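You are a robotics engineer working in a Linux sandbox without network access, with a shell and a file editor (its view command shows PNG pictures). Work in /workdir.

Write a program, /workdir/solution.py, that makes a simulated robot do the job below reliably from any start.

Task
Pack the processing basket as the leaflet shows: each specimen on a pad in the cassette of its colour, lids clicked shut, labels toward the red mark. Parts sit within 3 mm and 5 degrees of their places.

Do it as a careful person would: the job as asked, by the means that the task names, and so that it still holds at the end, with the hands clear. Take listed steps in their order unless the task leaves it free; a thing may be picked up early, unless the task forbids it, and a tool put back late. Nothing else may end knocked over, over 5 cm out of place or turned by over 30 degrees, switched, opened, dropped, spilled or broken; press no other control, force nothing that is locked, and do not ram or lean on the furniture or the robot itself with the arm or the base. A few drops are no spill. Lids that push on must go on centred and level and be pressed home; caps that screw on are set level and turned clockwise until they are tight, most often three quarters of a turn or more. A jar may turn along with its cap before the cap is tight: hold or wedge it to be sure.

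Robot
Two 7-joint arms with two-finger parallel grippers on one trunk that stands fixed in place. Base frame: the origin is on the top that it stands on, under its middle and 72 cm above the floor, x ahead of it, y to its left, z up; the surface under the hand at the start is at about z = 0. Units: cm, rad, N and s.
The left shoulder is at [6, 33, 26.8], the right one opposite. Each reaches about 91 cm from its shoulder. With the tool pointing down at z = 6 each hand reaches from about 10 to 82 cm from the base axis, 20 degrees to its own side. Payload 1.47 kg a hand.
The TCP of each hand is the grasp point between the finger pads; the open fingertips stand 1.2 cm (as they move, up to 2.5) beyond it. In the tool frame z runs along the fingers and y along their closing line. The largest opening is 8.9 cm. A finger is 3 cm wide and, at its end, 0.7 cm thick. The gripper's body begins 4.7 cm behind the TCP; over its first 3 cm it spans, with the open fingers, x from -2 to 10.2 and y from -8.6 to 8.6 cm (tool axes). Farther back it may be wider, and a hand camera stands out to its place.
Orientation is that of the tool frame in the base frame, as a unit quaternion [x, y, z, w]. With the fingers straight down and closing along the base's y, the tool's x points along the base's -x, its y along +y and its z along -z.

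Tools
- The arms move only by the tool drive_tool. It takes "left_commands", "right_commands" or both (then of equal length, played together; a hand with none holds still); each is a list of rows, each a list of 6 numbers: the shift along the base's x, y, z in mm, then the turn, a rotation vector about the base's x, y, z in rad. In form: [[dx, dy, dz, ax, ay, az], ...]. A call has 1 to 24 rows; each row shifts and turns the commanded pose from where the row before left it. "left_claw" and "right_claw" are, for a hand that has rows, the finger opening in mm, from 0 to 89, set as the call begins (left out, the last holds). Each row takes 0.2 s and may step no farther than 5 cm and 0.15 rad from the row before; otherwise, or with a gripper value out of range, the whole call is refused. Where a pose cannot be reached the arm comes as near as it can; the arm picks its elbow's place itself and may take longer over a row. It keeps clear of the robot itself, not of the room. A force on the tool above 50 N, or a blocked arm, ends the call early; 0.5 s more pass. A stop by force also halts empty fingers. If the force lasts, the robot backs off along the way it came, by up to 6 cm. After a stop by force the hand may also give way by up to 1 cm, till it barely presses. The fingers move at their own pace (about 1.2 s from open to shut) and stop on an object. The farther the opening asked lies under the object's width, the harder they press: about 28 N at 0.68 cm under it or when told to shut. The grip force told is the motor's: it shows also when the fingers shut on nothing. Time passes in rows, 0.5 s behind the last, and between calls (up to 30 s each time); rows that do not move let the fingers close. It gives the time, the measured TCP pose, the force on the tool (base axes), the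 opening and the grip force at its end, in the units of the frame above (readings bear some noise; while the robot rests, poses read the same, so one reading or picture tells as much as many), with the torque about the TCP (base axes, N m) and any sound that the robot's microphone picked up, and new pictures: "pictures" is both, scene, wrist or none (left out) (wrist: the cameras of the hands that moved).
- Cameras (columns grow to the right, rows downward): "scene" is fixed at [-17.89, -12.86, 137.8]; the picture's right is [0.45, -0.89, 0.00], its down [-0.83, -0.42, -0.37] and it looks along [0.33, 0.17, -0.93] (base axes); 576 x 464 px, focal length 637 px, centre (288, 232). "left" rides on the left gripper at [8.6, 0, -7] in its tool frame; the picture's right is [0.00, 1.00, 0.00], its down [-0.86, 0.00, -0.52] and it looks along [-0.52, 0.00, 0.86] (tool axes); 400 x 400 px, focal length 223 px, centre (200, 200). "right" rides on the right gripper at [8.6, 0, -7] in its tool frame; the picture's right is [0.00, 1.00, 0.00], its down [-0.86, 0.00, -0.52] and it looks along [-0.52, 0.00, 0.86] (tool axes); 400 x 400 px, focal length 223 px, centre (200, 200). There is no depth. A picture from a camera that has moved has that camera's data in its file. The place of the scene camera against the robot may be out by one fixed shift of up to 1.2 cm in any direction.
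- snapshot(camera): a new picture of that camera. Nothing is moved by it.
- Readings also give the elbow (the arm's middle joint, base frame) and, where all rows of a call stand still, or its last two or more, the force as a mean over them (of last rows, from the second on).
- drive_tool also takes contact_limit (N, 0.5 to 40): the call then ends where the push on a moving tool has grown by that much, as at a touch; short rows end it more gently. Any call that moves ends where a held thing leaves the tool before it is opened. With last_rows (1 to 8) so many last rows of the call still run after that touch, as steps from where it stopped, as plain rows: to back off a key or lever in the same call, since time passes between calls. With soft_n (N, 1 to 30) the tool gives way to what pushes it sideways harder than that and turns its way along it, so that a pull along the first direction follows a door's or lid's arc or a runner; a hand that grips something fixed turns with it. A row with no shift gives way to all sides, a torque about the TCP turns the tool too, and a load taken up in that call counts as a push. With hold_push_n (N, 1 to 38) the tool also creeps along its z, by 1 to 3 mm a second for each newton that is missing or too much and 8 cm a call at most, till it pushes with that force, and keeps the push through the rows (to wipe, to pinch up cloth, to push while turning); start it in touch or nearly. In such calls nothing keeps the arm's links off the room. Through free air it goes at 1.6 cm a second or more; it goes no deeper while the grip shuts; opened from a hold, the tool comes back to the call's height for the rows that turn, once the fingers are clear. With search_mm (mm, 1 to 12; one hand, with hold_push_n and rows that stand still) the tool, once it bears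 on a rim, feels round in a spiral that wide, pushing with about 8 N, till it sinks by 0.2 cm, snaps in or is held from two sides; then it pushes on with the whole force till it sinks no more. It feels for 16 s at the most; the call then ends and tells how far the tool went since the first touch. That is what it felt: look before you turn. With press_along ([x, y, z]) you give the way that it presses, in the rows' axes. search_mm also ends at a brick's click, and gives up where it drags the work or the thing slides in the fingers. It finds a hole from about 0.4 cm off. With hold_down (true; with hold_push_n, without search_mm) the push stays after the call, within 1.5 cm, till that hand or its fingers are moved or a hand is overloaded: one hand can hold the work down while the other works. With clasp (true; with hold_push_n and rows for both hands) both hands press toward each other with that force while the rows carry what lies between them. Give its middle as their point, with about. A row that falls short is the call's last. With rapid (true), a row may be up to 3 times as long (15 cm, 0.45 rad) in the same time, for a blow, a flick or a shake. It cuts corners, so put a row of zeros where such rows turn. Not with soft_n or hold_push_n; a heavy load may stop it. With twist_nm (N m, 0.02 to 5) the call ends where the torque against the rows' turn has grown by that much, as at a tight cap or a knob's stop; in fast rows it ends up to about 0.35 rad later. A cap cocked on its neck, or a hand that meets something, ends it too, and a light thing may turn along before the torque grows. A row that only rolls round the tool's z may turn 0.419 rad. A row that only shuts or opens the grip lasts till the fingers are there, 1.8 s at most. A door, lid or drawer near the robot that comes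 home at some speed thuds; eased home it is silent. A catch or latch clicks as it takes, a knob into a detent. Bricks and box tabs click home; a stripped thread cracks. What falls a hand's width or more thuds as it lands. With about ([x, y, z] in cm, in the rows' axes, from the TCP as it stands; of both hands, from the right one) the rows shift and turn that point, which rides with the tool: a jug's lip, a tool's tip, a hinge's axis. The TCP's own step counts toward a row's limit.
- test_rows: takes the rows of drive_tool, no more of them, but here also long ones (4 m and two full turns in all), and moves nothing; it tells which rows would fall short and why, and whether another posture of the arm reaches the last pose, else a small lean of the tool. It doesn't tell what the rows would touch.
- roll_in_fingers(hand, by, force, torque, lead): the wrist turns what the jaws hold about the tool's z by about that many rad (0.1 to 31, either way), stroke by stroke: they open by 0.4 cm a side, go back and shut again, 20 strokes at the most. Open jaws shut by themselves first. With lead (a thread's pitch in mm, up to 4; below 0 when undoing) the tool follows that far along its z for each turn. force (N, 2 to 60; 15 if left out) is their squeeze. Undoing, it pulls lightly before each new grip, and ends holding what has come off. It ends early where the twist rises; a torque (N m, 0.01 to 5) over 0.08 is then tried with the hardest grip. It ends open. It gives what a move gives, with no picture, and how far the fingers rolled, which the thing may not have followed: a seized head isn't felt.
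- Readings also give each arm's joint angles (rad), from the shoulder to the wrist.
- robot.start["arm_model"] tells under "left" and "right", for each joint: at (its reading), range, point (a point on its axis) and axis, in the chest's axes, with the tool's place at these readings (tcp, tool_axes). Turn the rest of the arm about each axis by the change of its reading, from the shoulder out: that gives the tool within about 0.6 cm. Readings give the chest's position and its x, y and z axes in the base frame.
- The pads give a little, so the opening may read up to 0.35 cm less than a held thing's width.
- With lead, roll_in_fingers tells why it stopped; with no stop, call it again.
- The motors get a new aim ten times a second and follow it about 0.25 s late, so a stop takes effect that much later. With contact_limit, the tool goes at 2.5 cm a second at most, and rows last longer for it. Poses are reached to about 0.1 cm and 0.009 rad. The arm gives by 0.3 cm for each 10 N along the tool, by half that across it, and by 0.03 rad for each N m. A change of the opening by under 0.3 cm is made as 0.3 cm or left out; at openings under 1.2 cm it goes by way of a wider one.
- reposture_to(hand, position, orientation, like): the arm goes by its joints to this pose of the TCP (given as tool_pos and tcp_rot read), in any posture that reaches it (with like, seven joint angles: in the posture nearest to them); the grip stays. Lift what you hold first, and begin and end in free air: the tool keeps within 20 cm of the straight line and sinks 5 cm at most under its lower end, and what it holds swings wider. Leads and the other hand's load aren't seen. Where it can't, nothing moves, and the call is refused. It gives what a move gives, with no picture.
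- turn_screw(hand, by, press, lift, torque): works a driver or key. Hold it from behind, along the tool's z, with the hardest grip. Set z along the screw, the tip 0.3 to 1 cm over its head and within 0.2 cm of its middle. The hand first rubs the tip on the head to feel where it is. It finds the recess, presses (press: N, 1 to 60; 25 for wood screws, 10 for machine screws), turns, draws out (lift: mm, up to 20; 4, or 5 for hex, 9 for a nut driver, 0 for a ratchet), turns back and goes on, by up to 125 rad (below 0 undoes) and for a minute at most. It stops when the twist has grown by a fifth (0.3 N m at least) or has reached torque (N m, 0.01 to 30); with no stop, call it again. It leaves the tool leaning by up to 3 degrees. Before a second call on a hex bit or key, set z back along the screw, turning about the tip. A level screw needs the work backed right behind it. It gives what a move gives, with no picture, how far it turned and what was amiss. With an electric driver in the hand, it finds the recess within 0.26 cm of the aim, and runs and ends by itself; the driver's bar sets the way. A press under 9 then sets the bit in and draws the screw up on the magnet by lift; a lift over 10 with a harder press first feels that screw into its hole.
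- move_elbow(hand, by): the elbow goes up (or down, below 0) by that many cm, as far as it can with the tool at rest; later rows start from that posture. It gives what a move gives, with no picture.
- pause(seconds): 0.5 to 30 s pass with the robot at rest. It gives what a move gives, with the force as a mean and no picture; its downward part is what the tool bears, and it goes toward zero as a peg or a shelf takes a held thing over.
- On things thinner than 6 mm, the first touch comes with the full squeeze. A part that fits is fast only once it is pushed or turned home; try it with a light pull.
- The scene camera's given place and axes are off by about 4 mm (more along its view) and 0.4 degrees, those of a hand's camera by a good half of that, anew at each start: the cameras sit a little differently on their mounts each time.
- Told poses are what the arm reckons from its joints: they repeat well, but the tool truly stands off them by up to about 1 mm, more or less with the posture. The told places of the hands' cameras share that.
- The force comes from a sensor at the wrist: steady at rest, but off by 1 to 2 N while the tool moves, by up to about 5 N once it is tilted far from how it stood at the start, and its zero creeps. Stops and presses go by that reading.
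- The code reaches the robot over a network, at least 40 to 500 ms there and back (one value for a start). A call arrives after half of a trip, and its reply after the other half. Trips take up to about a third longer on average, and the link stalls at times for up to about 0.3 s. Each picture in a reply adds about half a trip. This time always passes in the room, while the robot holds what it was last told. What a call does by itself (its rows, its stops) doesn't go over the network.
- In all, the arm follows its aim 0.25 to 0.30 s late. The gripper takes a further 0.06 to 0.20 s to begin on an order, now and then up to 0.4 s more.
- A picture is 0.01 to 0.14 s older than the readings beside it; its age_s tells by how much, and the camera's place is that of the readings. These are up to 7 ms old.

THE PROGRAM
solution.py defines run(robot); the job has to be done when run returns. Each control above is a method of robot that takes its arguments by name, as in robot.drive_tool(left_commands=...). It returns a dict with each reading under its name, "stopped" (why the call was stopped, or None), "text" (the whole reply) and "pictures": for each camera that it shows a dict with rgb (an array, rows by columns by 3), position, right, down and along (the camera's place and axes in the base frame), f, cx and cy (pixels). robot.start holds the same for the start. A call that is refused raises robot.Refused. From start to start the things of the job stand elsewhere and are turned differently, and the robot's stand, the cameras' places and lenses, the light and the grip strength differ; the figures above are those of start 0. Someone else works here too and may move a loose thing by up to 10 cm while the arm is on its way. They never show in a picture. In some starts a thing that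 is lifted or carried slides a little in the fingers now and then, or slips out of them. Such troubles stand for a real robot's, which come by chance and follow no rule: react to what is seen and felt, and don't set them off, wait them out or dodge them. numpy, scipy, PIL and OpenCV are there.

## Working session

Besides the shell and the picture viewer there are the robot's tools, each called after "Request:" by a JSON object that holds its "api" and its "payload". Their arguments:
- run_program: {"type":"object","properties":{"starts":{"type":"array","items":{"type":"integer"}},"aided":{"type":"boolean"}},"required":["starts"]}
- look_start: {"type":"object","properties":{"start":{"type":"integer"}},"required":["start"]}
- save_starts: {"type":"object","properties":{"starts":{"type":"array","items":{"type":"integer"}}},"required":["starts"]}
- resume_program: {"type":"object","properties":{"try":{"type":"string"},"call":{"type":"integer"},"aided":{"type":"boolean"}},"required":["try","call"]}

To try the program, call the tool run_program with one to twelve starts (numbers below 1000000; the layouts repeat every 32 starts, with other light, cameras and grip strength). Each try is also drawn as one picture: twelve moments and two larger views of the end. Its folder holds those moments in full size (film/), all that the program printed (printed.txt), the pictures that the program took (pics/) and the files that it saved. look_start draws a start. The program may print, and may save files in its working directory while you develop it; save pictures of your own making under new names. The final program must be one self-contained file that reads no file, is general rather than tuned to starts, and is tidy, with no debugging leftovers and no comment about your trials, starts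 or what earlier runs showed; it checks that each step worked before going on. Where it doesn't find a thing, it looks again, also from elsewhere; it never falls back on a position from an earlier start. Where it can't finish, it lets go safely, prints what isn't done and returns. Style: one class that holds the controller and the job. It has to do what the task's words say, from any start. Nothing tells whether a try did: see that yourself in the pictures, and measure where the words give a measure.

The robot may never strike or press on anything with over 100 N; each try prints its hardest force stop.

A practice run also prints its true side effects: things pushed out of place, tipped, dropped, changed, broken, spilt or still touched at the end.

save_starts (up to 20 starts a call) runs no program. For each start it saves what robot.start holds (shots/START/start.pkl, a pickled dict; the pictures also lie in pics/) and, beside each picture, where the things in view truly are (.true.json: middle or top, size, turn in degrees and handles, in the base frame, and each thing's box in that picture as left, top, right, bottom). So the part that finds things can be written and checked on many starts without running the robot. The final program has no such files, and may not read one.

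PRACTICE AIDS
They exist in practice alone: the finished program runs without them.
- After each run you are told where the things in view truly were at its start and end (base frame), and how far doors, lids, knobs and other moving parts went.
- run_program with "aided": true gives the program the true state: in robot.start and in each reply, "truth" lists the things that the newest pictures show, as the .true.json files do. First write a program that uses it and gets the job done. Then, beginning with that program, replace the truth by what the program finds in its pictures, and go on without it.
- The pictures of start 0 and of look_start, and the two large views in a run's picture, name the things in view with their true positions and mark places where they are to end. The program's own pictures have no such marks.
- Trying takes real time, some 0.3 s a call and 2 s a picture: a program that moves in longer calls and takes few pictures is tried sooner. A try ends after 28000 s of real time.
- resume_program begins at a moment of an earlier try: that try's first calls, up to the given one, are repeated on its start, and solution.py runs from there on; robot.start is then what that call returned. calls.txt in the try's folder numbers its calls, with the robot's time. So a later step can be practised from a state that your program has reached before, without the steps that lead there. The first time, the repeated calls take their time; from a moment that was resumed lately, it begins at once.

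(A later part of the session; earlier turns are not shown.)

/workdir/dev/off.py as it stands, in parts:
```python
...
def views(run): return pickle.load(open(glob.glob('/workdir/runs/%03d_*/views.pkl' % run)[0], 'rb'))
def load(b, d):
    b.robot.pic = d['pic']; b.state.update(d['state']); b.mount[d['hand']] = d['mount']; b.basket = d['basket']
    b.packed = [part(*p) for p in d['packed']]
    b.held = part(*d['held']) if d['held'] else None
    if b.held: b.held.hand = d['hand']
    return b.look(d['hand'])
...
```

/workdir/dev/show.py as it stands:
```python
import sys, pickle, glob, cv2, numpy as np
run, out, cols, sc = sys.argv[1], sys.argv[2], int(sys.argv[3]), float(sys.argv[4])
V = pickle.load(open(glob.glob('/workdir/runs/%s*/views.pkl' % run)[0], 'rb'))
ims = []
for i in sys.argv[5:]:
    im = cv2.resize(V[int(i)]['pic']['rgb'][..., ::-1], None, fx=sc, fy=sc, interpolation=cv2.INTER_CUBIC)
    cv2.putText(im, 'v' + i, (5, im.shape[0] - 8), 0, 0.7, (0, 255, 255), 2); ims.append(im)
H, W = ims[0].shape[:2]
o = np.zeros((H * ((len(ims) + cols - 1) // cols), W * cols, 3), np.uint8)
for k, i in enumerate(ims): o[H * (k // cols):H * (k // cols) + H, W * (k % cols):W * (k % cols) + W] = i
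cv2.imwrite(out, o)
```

```bash
cd /workdir; f(){ grep -v -E '^(left|right)_|^chest' runs/$1/printed.txt; }; f 012_start10 | grep -n -E '==|SETB|stopped|REFUS|test|lower|seat|snap' | grep -v TOUCH | cut -c1-150 | sed -n '1,52p'; echo; f 012_start10 | awk '/== tier/,/== cassette blue/' | cut -c1-200
```

```text
13:== cassette yellow #25 t=41.4 real=72
24:  lower True [ 0.01 -0.05  0.13]
26:  v16 seat [-0.01 0.02 0.14 y-0.1 t0.8] err [-0.08  0.03  0.1 ] yaw -0.3 tilt 0 (60/60)
27:== cassette green #57 t=82.2 real=152
38:  lower True [0.03 0.06 0.05]
40:  v23 seat [0.08 0.03 0.04 y-0.2 t0.1] err [-0.04 -0.    0.04] yaw -0.3 tilt 0 (60/60)
41:== pad teal #88 t=124.9 real=239
43:  #92 REFUSED reposture_to it found no way there; nothing moved
52:  lower True [-0.03 -0.03 -0.01]
54:  v29 seat [0.03 -0.07 0.19 y-0.5 t2.0] err [-0.08 -0.08  0.21] yaw 0.1 tilt 0 (32/33)
55:== pad teal #117 t=160.8 real=317
64:  lower True [-0.01 -0.11  0.04]
66:  v34 seat [-0.05 0.09 0.12 y0.7 t0.2] err [-0.06 -0.05  0.1 ] yaw 0.3 tilt 0 (30/30)
67:== specimen yellow #144 t=189.2 real=381
77:  lower True [0.01 0.03 0.07]
79:  v40 seat [0.03 0.06 0.04 y-0.0 t0.1] err [-0.06 -0.03  0.06] yaw 0.6 tilt 0 (26/26)
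80:== specimen green #174 t=224.1 real=454
90:  lower True [0.09 0.04 0.06]
92:  v46 seat [-0.05 -0.15 0.02 y0.0 t0.0] err [-0.03  0.02  0.05] yaw 0.5 tilt 0 (26/26)
93:== lid None #201 t=258.0 real=524
103:  lower True [ 0.06  0.05 -0.01]
105:  v52 seat [-0.01 0.07 0.10 y0.0 t0.2] err [-5.75 15.14  2.2 ] yaw 42.7 tilt 0 (60/60)
108:  #234 drive right t 305.1 [31.53, -2.92, 6.14] F [-7.9, -7.8, 26.4] w 0.0 20.6 q [ 0.6  0.1  0.2  2.5 -0.   0.6 -3. ] snap  
109:== lid None #235 t=306.1 real=627
118:  lower True [ 0.04  0.05 -0.04]
120:  v57 seat [-0.02 0.00 0.10 y-0.1 t0.4] err [-11.42  21.18   2.19] yaw 42.4 tilt 0 (60/60)
122:  #266 drive right t 343.8 [25.93, 3.16, 6.18] F [-1.1, -4.3, 13.2] w 0.0 20.1 q [ 1.   0.1  0.1  2.4 -0.   0.6 -2.8] snap  
123:== tier None #267 t=344.8 real=713
133:  lower True [0.03 0.05 0.11]
134:  v63 seat [0.02 0.01 0.11 y0.0 t0.3] err [-0.01 -0.04  0.19] yaw -0.4 tilt 0 (209/209)
135:== cassette blue #299 t=390.1 real=818
140:  #319 REFUSED reposture_to it found no way there; nothing moved
146:  lower True [ 0.04 -0.03  0.68]
148:  v69 seat [-0.03 -0.00 0.69 y-0.2 t1.1] err [-0.06  0.02  0.09] yaw 0.3 tilt 0 (60/60)
149:SETBACK #333 the cassette does not sit in its place
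158:  lower True [0.01 0.03 0.67]
160:  v74 seat [0.00 -0.04 0.65 y0.1 t0.6] err [-0.08  0.06  0.04] yaw -0.5 tilt 0 (60/60)
161:SETBACK #363 the cassette does not sit in its place
170:  lower True [0.03 0.01 0.69]
172:  v79 seat [-0.00 -0.03 0.66 y0.3 t0.2] err [-0.1   0.06  0.08] yaw -0.5 tilt 0 (60/60)
173:SETBACK #387 the cassette does not sit in its place
182:  lower True [0.06 0.07 0.69]
184:  v84 seat [-0.01 -0.02 0.70 y-0.4 t0.2] err [-0.07  0.02  0.08] yaw -0.6 tilt 0 (60/60)
185:SETBACK #413 the cassette does not sit in its place
194:  lower True [0.01 0.02 0.62]
196:  v89 seat [-0.03 -0.04 0.69 y1.1 t0.1] err [-0.08 -0.01  0.08] yaw -0.3 tilt 1 (60/60)
197:SETBACK #437 the cassette does not sit in its place
208:SETBACK #460 the basket is lost from sight

== tier None #267 t=344.8 real=713
  v58 detect tier None 30 ['[43.59 23.33 0.53 y89.0 t0.1]', '[38.84 17.83 0.57 y-1.3 t0.5]']
  v59 inspect [43.59 23.36 0.51 y89.0 t0.2] err [-0.01  0.06  0.11] yaw -0.0 tilt 0 (212/212)
  v60 both [43.60 23.35 0.49 y89.0 t0.0] err [-0.    0.05  0.09] yaw -0.0 tilt 0 (422/422)
  #280 drive left t 363.1 [43.62, 23.37, 2.9] F [0.6, -0.2, -0.1] w 8.24 20.7 q [ 0.2  0.1  0.   2.5  0.   0.5 -1.3]   
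  v61 hold [0.01 -0.01 2.41 y0.0 t0.3] err [ 0.02 -0.02  0.1 ] yaw -0.4 tilt 0 (206/206)
  v61 basket True [29.24 0.48 -0.01 y132.6 t0.4] err [-0.03 -0.03 -0.06] yaw -0.4 tilt 0 (102/102)
  v62 hold [0.05 0.01 2.40 y0.0 t0.3] err [0.02 0.01 0.17] yaw -0.4 tilt 0 (206/206)
  v62 entry basket [0.00 0.00 0.00 y0.0 t0.0] err [-0.03 -0.03 -0.06] yaw -0.4 tilt 0 (0/0)
  #293 drive left t 385.5 [29.33, 0.47, 6.49] F [0.3, -0.3, -2.1] w 8.24 19.8 q [-0.8 -0.4  1.8  2.5  0.7  0.7  2.8]  stopped in row 7 (left hand): TOUCH 
  lower True [0.03 0.05 0.11]
  v63 seat [0.02 0.01 0.11 y0.0 t0.3] err [-0.01 -0.04  0.19] yaw -0.4 tilt 0 (209/209)
== cassette blue #299 t=390.1 real=818
```

```bash
cd /workdir; f(){ grep -v -E '^(left|right)_|^chest' runs/$1/printed.txt; }; f 012_start7 | awk '/== specimen green/,/v68/' | cut -c1-200 | head -40; echo; f 012_start4 | awk '/== cassette green/,/v26/' | cut -c1-260 | head -30
```

```text
== specimen green #178 t=276.9 real=558
  v43 detect specimen green 30 ['[28.78 -10.97 0.90 y-89.3 t0.0]', '[33.90 -52.31 0.90 y-89.3 t0.0]', '[33.96 -56.91 0.90 y-89.3 t0.0]']
  v44 inspect [28.73 -11.04 0.99 y-89.3 t1.3] err [ 0.02 -0.03  0.04] yaw 0.7 tilt 0 (26/26)
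  v45 both [28.72 -11.05 0.87 y-89.5 t4.8] err [ 0.01 -0.03 -0.08] yaw 0.5 tilt 0 (52/52)
  #189 drive right t 291.7 [28.62, -10.85, 3.54] F [-0.3, -0.1, 0.5] w 3.81 12.4 q [ 0.7 -0.1  0.1  2.8 -0.2  0.5  0.9]   
  v46 hold [0.05 -0.01 2.72 y-89.9 t0.7] err [-0.03  0.01 -0.02] yaw -0.3 tilt 4 (20/20)
  v46 basket True [19.29 10.15 0.03 y-109.2 t0.0] err [ 0.09  0.05 -0.02] yaw -0.2 tilt 0 (41/41)
  v47 hold [-0.07 -0.02 2.44 y-89.9 t10.3] err [-0.02 -0.04  0.21] yaw -0.2 tilt 4 (18/20)
  v47 entry basket [0.04 0.02 -0.00 y-0.0 t0.0] err [ 0.1   0.   -0.03] yaw -0.3 tilt 0 (16/16)
  #199 drive right t 305.4 [18.16, 6.2, 6.13] F [0.0, -0.1, 1.3] w 3.74 19.9 q [ 1.4  0.1 -0.   2.4 -0.3  0.6  1.9]  stopped in row 8 (right hand): TOUCH 
  lower True [0.04 0.03 0.19]
  v48 basket True [19.27 10.13 0.00 y-109.2 t0.0] err [ 0.07  0.03 -0.05] yaw -0.2 tilt 0 (41/41)
  v48 seat [-0.03 0.28 0.08 y-0.2 t0.3] err [ 0.13 -0.    0.1 ] yaw -0.5 tilt 0 (26/26)
SETBACK #205 the specimen does not sit in its place
  v49 inspect [18.64 6.00 2.55 y-109.6 t2.9] err [0.03 0.02 0.1 ] yaw -0.6 tilt 0 (26/26)
  v50 both [18.64 5.97 2.52 y-109.3 t9.5] err [-0.01  0.01  0.06] yaw -0.3 tilt 0 (52/52)
  #214 drive right t 323.1 [18.34, 6.32, 5.75] F [0.0, -0.4, 1.2] w 5.0 0.9 q [ 1.3  0.2 -0.   2.4 -0.2  0.7  1.8]  stopped in row 6 (right hand): TOUCH 
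  v51 inspect [18.69 5.94 2.56 y-109.2 t1.2] err [0.09 0.04 0.11] yaw -0.2 tilt 0 (26/26)
  v52 both [18.66 5.91 2.45 y-109.7 t4.1] err [ 0.06  0.03 -0.  ] yaw -0.7 tilt 0 (51/52)
  #222 drive right t 331.7 [18.67, 6.12, 5.8] F [-0.1, -0.6, 0.9] w 5.0 0.1 q [ 1.3  0.2 -0.   2.4 -0.   0.7  1.6]  stopped in row 5 (right hand): TOUCH 
  v53 detect specimen green 13 []
  v53 inspect False False (11/26)
  v54 detect specimen green 13 ['[33.91 -53.51 0.90 y-89.3 t0.0]']
  v54 inspect False False (9/26)
  v55 detect specimen green 13 ['[33.72 -53.72 0.90 y-89.3 t0.0]']
  v55 inspect False False (8/26)
  v56 detect specimen green 30 ['[33.88 -52.43 0.90 y-89.3 t0.0]', '[33.94 -57.02 0.90 y-89.3 t0.0]']
  v57 detect specimen green 13 ['[33.89 -53.42 0.90 y-89.3 t0.0]']
  v57 inspect False False (9/26)
  v58 detect specimen green 13 ['[33.90 -53.82 0.90 y-89.3 t0.0]']
  v58 inspect False False (8/26)
  v59 detect specimen green 30 ['[33.26 -52.27 0.90 y-89.3 t0.0]', '[-1.15 -51.91 0.90 y-89.3 t0.0]']
  v60 detect specimen green 13 ['[33.88 -53.47 0.90 y-89.3 t0.0]']
  v60 inspect False False (9/26)
  v61 detect specimen green 13 ['[-2.14 -52.72 0.90 y-89.3 t0.0]', '[8.87 -53.38 0.90 y-89.3 t0.0]', '[9.00 -63.38 0.90 y-89.3 t0.0]']
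  v61 inspect False False (0/18)
  v62 detect specimen green 30 []
  v63 detect specimen green 30 []
  v64 detect specimen green 30 []
  v65 detect specimen green 30 []

== cassette green #55 t=90.1 real=170
  v17 detect cassette green 30 ['[24.48 19.43 0.40 y84.0 t0.0]']
  v18 inspect [23.90 19.59 0.52 y-91.1 t0.3] err [ 0.01 -0.    0.07] yaw 0.9 tilt 0 (50/50)
  v19 inspect [23.95 19.63 0.50 y-91.5 t2.3] err [0.09 0.04 0.05] yaw 0.5 tilt 0 (29/60)
  v20 both [23.91 19.62 0.56 y-91.6 t0.7] err [0.02 0.02 0.11] yaw 0.4 tilt 0 (100/100)
  #71 drive right t 113.5 [23.93, 19.6, 3.34] F [-0.1, 0.0, 0.1] w 5.19 16.7 q [ 1.2  0.6  0.1  1.9 -0.1  0.7 -1.8]   
  #74 repos right t 120.2 [18.39, 9.33, 14.1] F [-0.1, -0.4, 0.2] w 4.48 0.0 q [ 1.3  0.   0.   2.3 -0.   0.8  0.3]  stopped (right hand): the held thing left the tool 
SETBACK #74 the cassette left the fingers
  v21 detect cassette green 13 ['[21.39 9.89 0.40 y18.0 t0.0]']
  v21 inspect [21.63 10.11 1.66 y-158.7 t16.4] err [-0.09 -0.08 -0.33] yaw 9.3 tilt 34 (47/60)
  v22 detect cassette green 13 ['[21.63 10.11 0.40 y18.0 t0.0]']
  v22 inspect [21.62 9.25 0.91 y-159.8 t26.3] err [ 0.28 -0.88 -1.13] yaw 8.2 tilt 34 (39/50)
  v23 both [21.24 10.13 2.24 y-159.9 t34.4] err [0.01 0.03 0.14] yaw 8.1 tilt 34 (92/92)
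  v24 detect cassette green 13 ['[21.28 9.93 0.40 y12.0 t0.0]']
  v24 inspect False False (20/50)
  v25 detect cassette green 30 ['[20.77 10.71 0.40 y-72.0 t0.0]']
  v26 detect cassette green 13 []
```

```bash
cd /workdir; python3 dev/show.py 012_start4 /tmp/a.png 3 1.3 21 23 24; python3 dev/show.py 012_start10 /tmp/b.png 3 1.3 63 69 92;  python3 dev/show.py 012_start7 /tmp/c.png 3 1.3 46 47 48; python3 -c "
import cv2,numpy as np
cv2.imwrite('/tmp/a.png',np.vstack([cv2.imread('/tmp/%s.png'%k) for k in 'abc']))"
```

```text
(no output)
```

View /tmp/a.png

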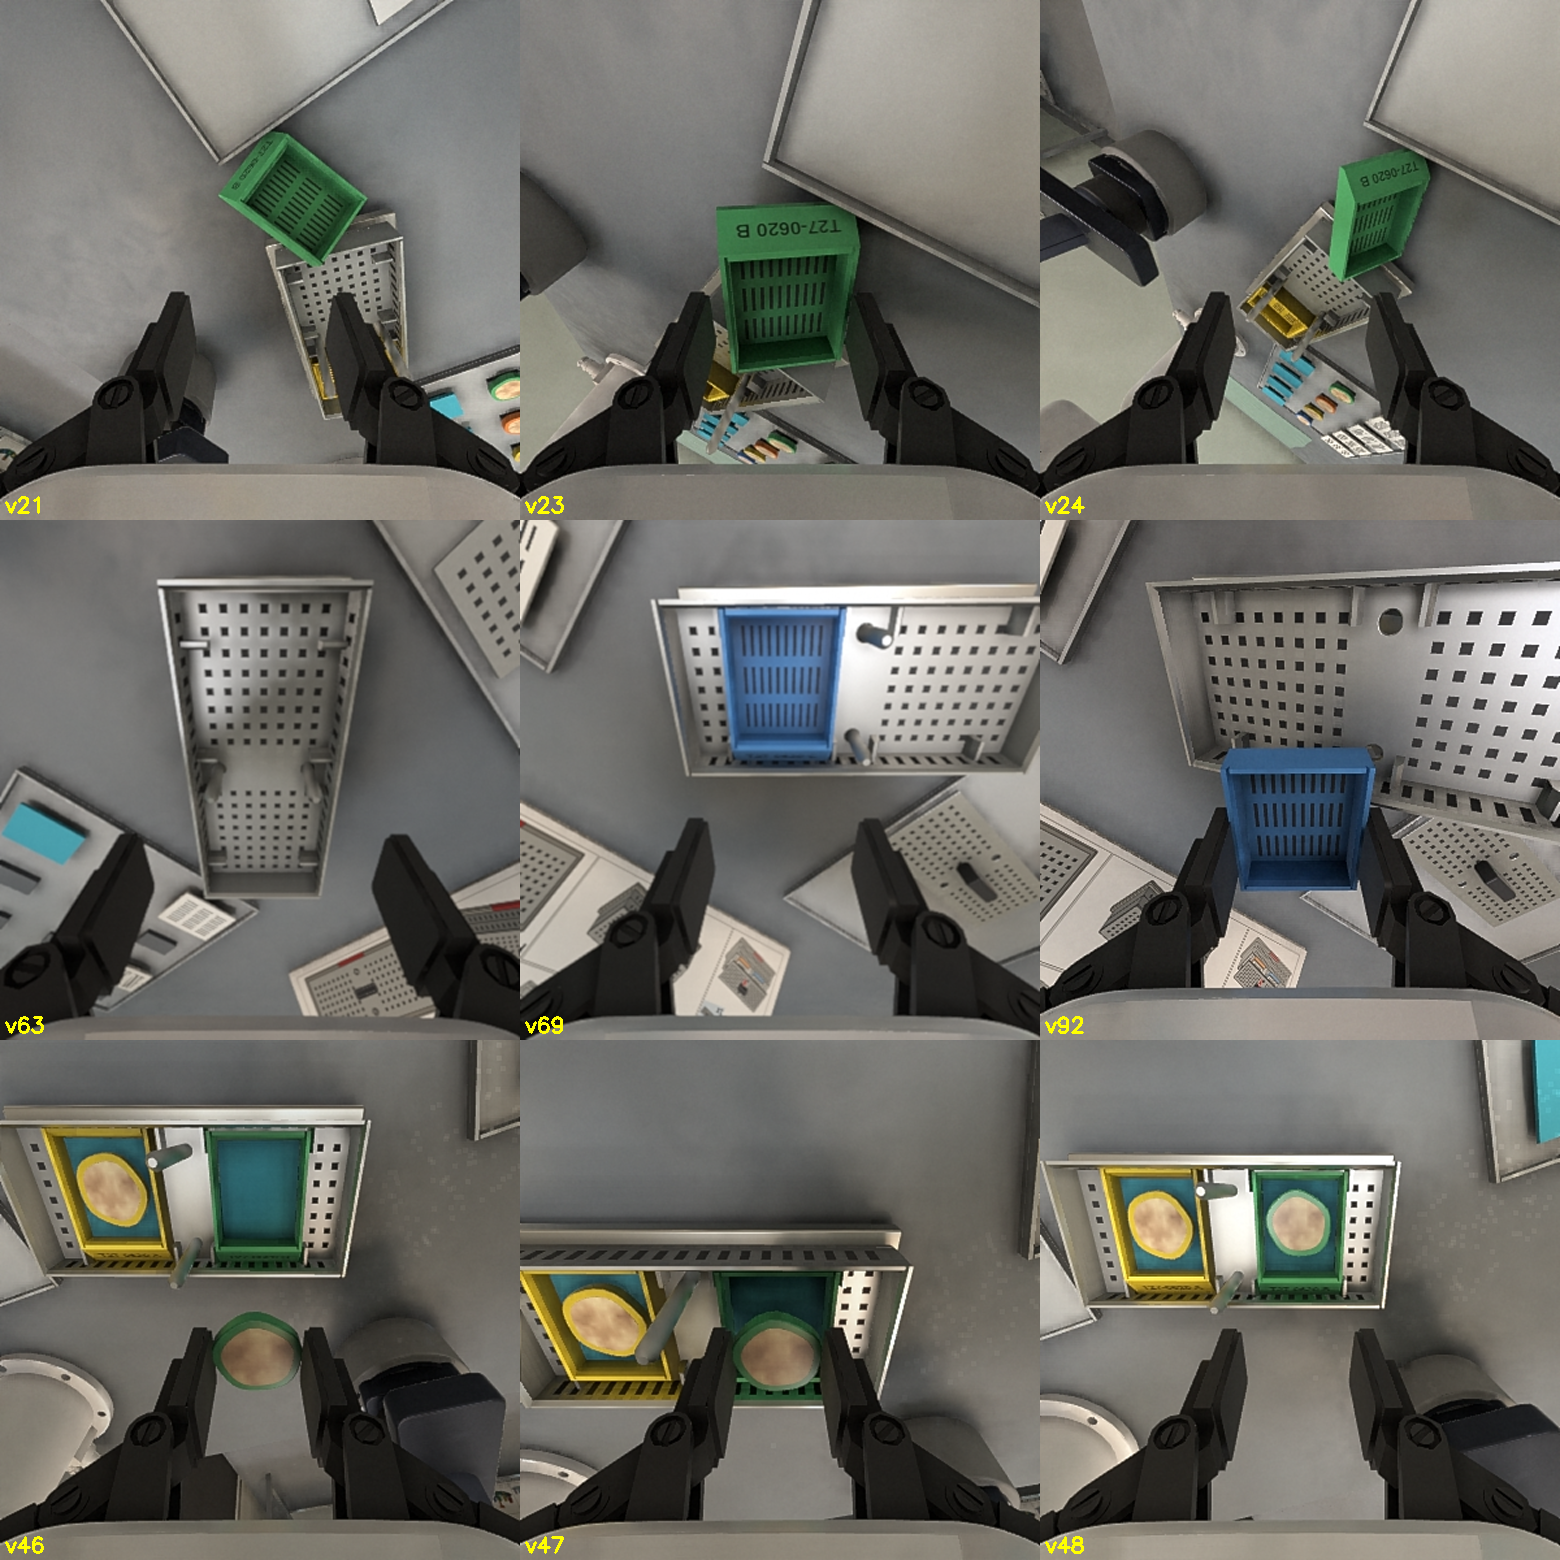

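```bash
cd /workdir; python3 - <<'EOF'
import pickle
V=pickle.load(open('runs/012_start10/views.pkl','rb'))
for i in (63,67,68,69,72,73,74,87,91,92):
    print(i,V[i]['call'],[(t['name'][:9],t['centre'],t['yaw'],t['tilt']) for t in V[i]['truth'] if abs(t['centre'][0]-29.3)<8 and abs(t['centre'][1])<8])
print(V[69]['truth'][:3])
EOF
f(){ grep -v -E '^(left|right)_|^chest' runs/$1/printed.txt; }; f 012_start10 | sed -n '135,160p' | cut -c1-220; python3 dev/show.py 012_start10 /tmp/a.png 2 2 68 70
```

```text
63 299 [('processin', [29.3, 0.5, 3.9], 133.0, 0), ('upper tie', [29.3, 0.5, 5.2], 133.0, 0), ('large cas', [32.1, -2.5, 2.7], 133.0, 0), ('inked spe', [31.6, -3.0, 2.8], 133.0, 0), ('large cas', [26.5, 3.5, 2.7], 133.0, 0), ('biopsy pa', [25.9, 3.1, 2.3], -48.0, 0), ('inked spe', [25.9, 3.2, 2.8], 131.0, 0), ('biopsy pa', [31.6, -3.0, 2.3], 132.0, 0)]
67 322 [('processin', [29.3, 0.5, 3.9], 133.0, 0), ('upper tie', [29.3, 0.5, 5.2], 133.0, 0), ('large cas', [32.1, -2.5, 2.7], 133.0, 0), ('inked spe', [31.6, -3.0, 2.8], 133.0, 0), ('large cas', [26.5, 3.5, 2.7], 133.0, 0), ('biopsy pa', [25.9, 3.1, 2.3], -48.0, 0), ('inked spe', [25.9, 3.2, 2.8], 131.0, 0), ('large cas', [35.6, 0.8, 10.9], 132.0, 0), ('biopsy pa', [31.6, -3.0, 2.3], 132.0, 0)]
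68 325 [('processin', [29.3, 0.5, 3.9], 133.0, 0), ('upper tie', [29.3, 0.5, 5.2], 133.0, 0), ('large cas', [32.1, -2.5, 2.7], 133.0, 0), ('inked spe', [31.6, -3.0, 2.8], 133.0, 0), ('large cas', [26.5, 3.5, 2.7], 133.0, 0), ('biopsy pa', [25.9, 3.1, 2.3], -48.0, 0), ('inked spe', [25.9, 3.2, 2.8], 131.0, 0), ('large cas', [32.0, -2.5, 8.0], 132.0, 0), ('biopsy pa', [31.6, -3.0, 2.3], 132.0, 0)]
69 333 [('processin', [29.3, 0.5, 3.9], 133.0, 0), ('upper tie', [29.3, 0.5, 5.2], 133.0, 0), ('large cas', [32.1, -2.5, 2.7], 133.0, 0), ('inked spe', [31.6, -3.0, 2.8], 133.0, 0), ('large cas', [26.5, 3.5, 2.7], 133.0, 0), ('biopsy pa', [25.9, 3.1, 2.3], -48.0, 0), ('inked spe', [25.9, 3.2, 2.8], 131.0, 0), ('large cas', [32.1, -2.6, 5.8], 132.0, 0), ('biopsy pa', [31.6, -3.0, 2.3], 132.0, 0)]
72 352 [('processin', [29.3, 0.5, 3.9], 133.0, 0), ('upper tie', [29.3, 0.4, 5.2], 133.0, 0), ('large cas', [32.1, -2.5, 2.7], 133.0, 0), ('inked spe', [31.6, -3.0, 2.8], 133.0, 0), ('large cas', [26.5, 3.5, 2.7], 133.0, 0), ('biopsy pa', [25.9, 3.1, 2.3], -48.0, 0), ('inked spe', [25.9, 3.2, 2.8], 131.0, 0), ('large cas', [35.8, 0.9, 10.8], 132.0, 0), ('biopsy pa', [31.6, -3.0, 2.3], 132.0, 0)]
73 355 [('processin', [29.3, 0.5, 3.9], 133.0, 0), ('upper tie', [29.3, 0.4, 5.2], 133.0, 0), ('large cas', [32.1, -2.5, 2.7], 133.0, 0), ('inked spe', [31.6, -3.0, 2.8], 133.0, 0), ('large cas', [26.5, 3.5, 2.7], 133.0, 0), ('biopsy pa', [25.9, 3.1, 2.3], -48.0, 0), ('inked spe', [25.9, 3.2, 2.8], 131.0, 0), ('large cas', [32.0, -2.5, 8.0], 132.0, 0), ('biopsy pa', [31.6, -3.0, 2.3], 132.0, 0)]
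74 363 [('processin', [29.3, 0.5, 3.9], 133.0, 0), ('upper tie', [29.3, 0.4, 5.2], 133.0, 0), ('large cas', [32.1, -2.5, 2.7], 133.0, 0), ('inked spe', [31.6, -3.0, 2.8], 133.0, 0), ('large cas', [26.5, 3.5, 2.7], 133.0, 0), ('biopsy pa', [25.9, 3.1, 2.3], -48.0, 0), ('inked spe', [25.9, 3.2, 2.8], 131.0, 0), ('large cas', [32.1, -2.6, 5.8], 133.0, 0), ('biopsy pa', [31.6, -3.0, 2.3], 132.0, 0)]
87 426 [('processin', [29.3, 0.5, 3.9], 133.0, 0), ('upper tie', [29.3, 0.4, 5.3], 133.0, 1), ('large cas', [32.1, -2.5, 2.7], 133.0, 0), ('inked spe', [31.6, -3.0, 2.8], 133.0, 0), ('large cas', [26.5, 3.5, 2.7], 133.0, 0), ('biopsy pa', [25.9, 3.1, 2.3], -48.0, 0), ('inked spe', [25.9, 3.2, 2.8], 131.0, 0), ('large cas', [35.8, 0.9, 10.8], 133.0, 0), ('biopsy pa', [31.6, -3.0, 2.3], 132.0, 0)]
91 442 [('processin', [29.3, 0.5, 3.9], 133.0, 0), ('upper tie', [29.3, 0.4, 5.2], 133.0, 0), ('large cas', [32.1, -2.5, 2.7], 133.0, 0), ('inked spe', [31.6, -3.0, 2.8], 133.0, 0), ('large cas', [26.5, 3.5, 2.7], 133.0, 0), ('biopsy pa', [25.9, 3.1, 2.3], -48.0, 0), ('inked spe', [25.9, 3.2, 2.8], 131.0, 0), ('large cas', [32.1, -2.6, 5.8], 134.0, 1), ('biopsy pa', [31.6, -3.0, 2.3], 132.0, 0)]
92 450 [('processin', [29.3, 0.5, 3.9], 133.0, 0), ('upper tie', [29.8, -0.4, 8.7], 133.0, 23), ('large cas', [32.1, -2.5, 2.7], 133.0, 0), ('inked spe', [31.6, -3.0, 2.8], 133.0, 0), ('large cas', [26.5, 3.5, 2.7], 133.0, 0), ('biopsy pa', [25.9, 3.1, 2.3], -48.0, 0), ('inked spe', [25.9, 3.2, 2.8], 131.0, 0), ('large cas', [35.7, 0.8, 10.9], 133.0, 0), ('biopsy pa', [31.6, -3.0, 2.3], 132.0, 0)]
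[{'name': 'processing basket', 'centre': [29.3, 0.5, 3.9], 'size': [19.8, 9.7, 7.7], 'yaw': 133.0, 'tilt': 0, 'foot_top_z': [0.0, 7.7]}, {'name': 'upper tier', 'centre': [29.3, 0.5, 5.2], 'size': [18.8, 8.3, 2.6], 'yaw': 133.0, 'tilt': 0, 'foot_top_z': [4.0, 6.5]}, {'name': 'large cassette', 'centre': [32.1, -2.5, 2.7], 'size': [5.2, 7.5, 1.7], 'yaw': 133.0, 'tilt': 0, 'foot_top_z': [1.8, 3.5]}]
== cassette blue #299 t=390.1 real=818
  v64 detect cassette blue 30 ['[23.61 37.71 0.40 y-90.2 t0.0]']
  v65 inspect [23.11 37.67 0.58 y-91.1 t0.3] err [ 0.01 -0.03  0.13] yaw -0.1 tilt 0 (21/50)
  v66 both [23.07 37.67 0.46 y-91.1 t0.2] err [-0.03 -0.03  0.01] yaw -0.1 tilt 0 (100/100)
  #314 drive left t 417.9 [23.04, 37.65, 3.37] F [0.6, -0.1, -0.2] w 5.2 20.6 q [ 0.4 -0.  -0.7  2.8  3.1 -0.4  2.9]   
  #319 REFUSED reposture_to it found no way there; nothing moved
  v67 hold [0.10 -0.00 2.83 y-90.1 t0.3] err [ 0.04 -0.02  0.1 ] yaw 0.2 tilt 0 (50/50)
  v67 basket True [29.26 0.48 0.08 y132.5 t0.1] err [-0.03 -0.02  0.03] yaw -0.5 tilt 0 (209/209)
  v68 hold [0.10 0.01 2.85 y-90.1 t0.3] err [ 0.   -0.02  0.07] yaw 0.3 tilt 0 (50/50)
  v68 entry basket [-0.00 -0.01 -0.02 y0.1 t0.0] err [-0.02 -0.02  0.01] yaw -0.4 tilt 0 (94/94)
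  #327 drive left t 443.5 [32.16, -2.52, 7.9] F [0.5, 0.3, -0.1] w 5.2 19.8 q [ 0.6  0.6  0.5  1.7  2.8 -0.9  2. ]  stopped in row 15 (left hand): TOUCH 
  lower True [ 0.04 -0.03  0.68]
  v69 basket True [29.25 0.48 0.06 y132.5 t0.1] err [-0.04 -0.02  0.01] yaw -0.5 tilt 0 (129/129)
  v69 seat [-0.03 -0.00 0.69 y-0.2 t1.1] err [-0.06  0.02  0.09] yaw 0.3 tilt 0 (60/60)
SETBACK #333 the cassette does not sit in its place
  v70 inspect [32.02 -2.59 5.06 y132.2 t0.3] err [-0.08  0.02  0.11] yaw 0.2 tilt 0 (30/50)
  v71 both [32.02 -2.59 5.10 y132.2 t0.4] err [-0.08  0.01  0.15] yaw 0.2 tilt 0 (100/100)
  #347 drive right t 474.4 [32.04, -2.57, 8.0] F [0.2, 0.1, 0.1] w 5.2 20.3 q [ 0.8  0.   0.   2.5 -0.   0.6 -3. ]   
  v72 hold [0.02 0.00 2.94 y-90.1 t0.3] err [-0.04 -0.04  0.11] yaw 0.3 tilt 0 (50/50)
  v72 basket True [29.20 0.41 0.06 y132.4 t0.1] err [-0.1  -0.09  0.01] yaw -0.6 tilt 0 (210/210)
  v73 hold [0.04 0.02 2.95 y-90.1 t0.3] err [-0.02 -0.05  0.09] yaw 0.3 tilt 0 (50/50)
  v73 entry basket [-0.02 -0.00 -0.01 y0.0 t0.0] err [-0.08 -0.1   0.  ] yaw -0.6 tilt 0 (107/107)
  #357 drive right t 485.7 [32.02, -2.55, 7.98] F [0.4, -0.1, 0.0] w 5.2 20.5 q [ 0.8  0.   0.1  2.5 -0.   0.6 -3. ]  stopped in row 15 (right hand): TOUCH 
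  lower True [0.01 0.03 0.67]
  v74 basket True [29.23 0.47 0.04 y132.3 t0.0] err [-0.07 -0.03 -0.01] yaw -0.7 tilt 0 (132/132)
  v74 seat [0.00 -0.04 0.65 y0.1 t0.6] err [-0.08  0.06  0.04] yaw -0.5 tilt 0 (60/60)
```

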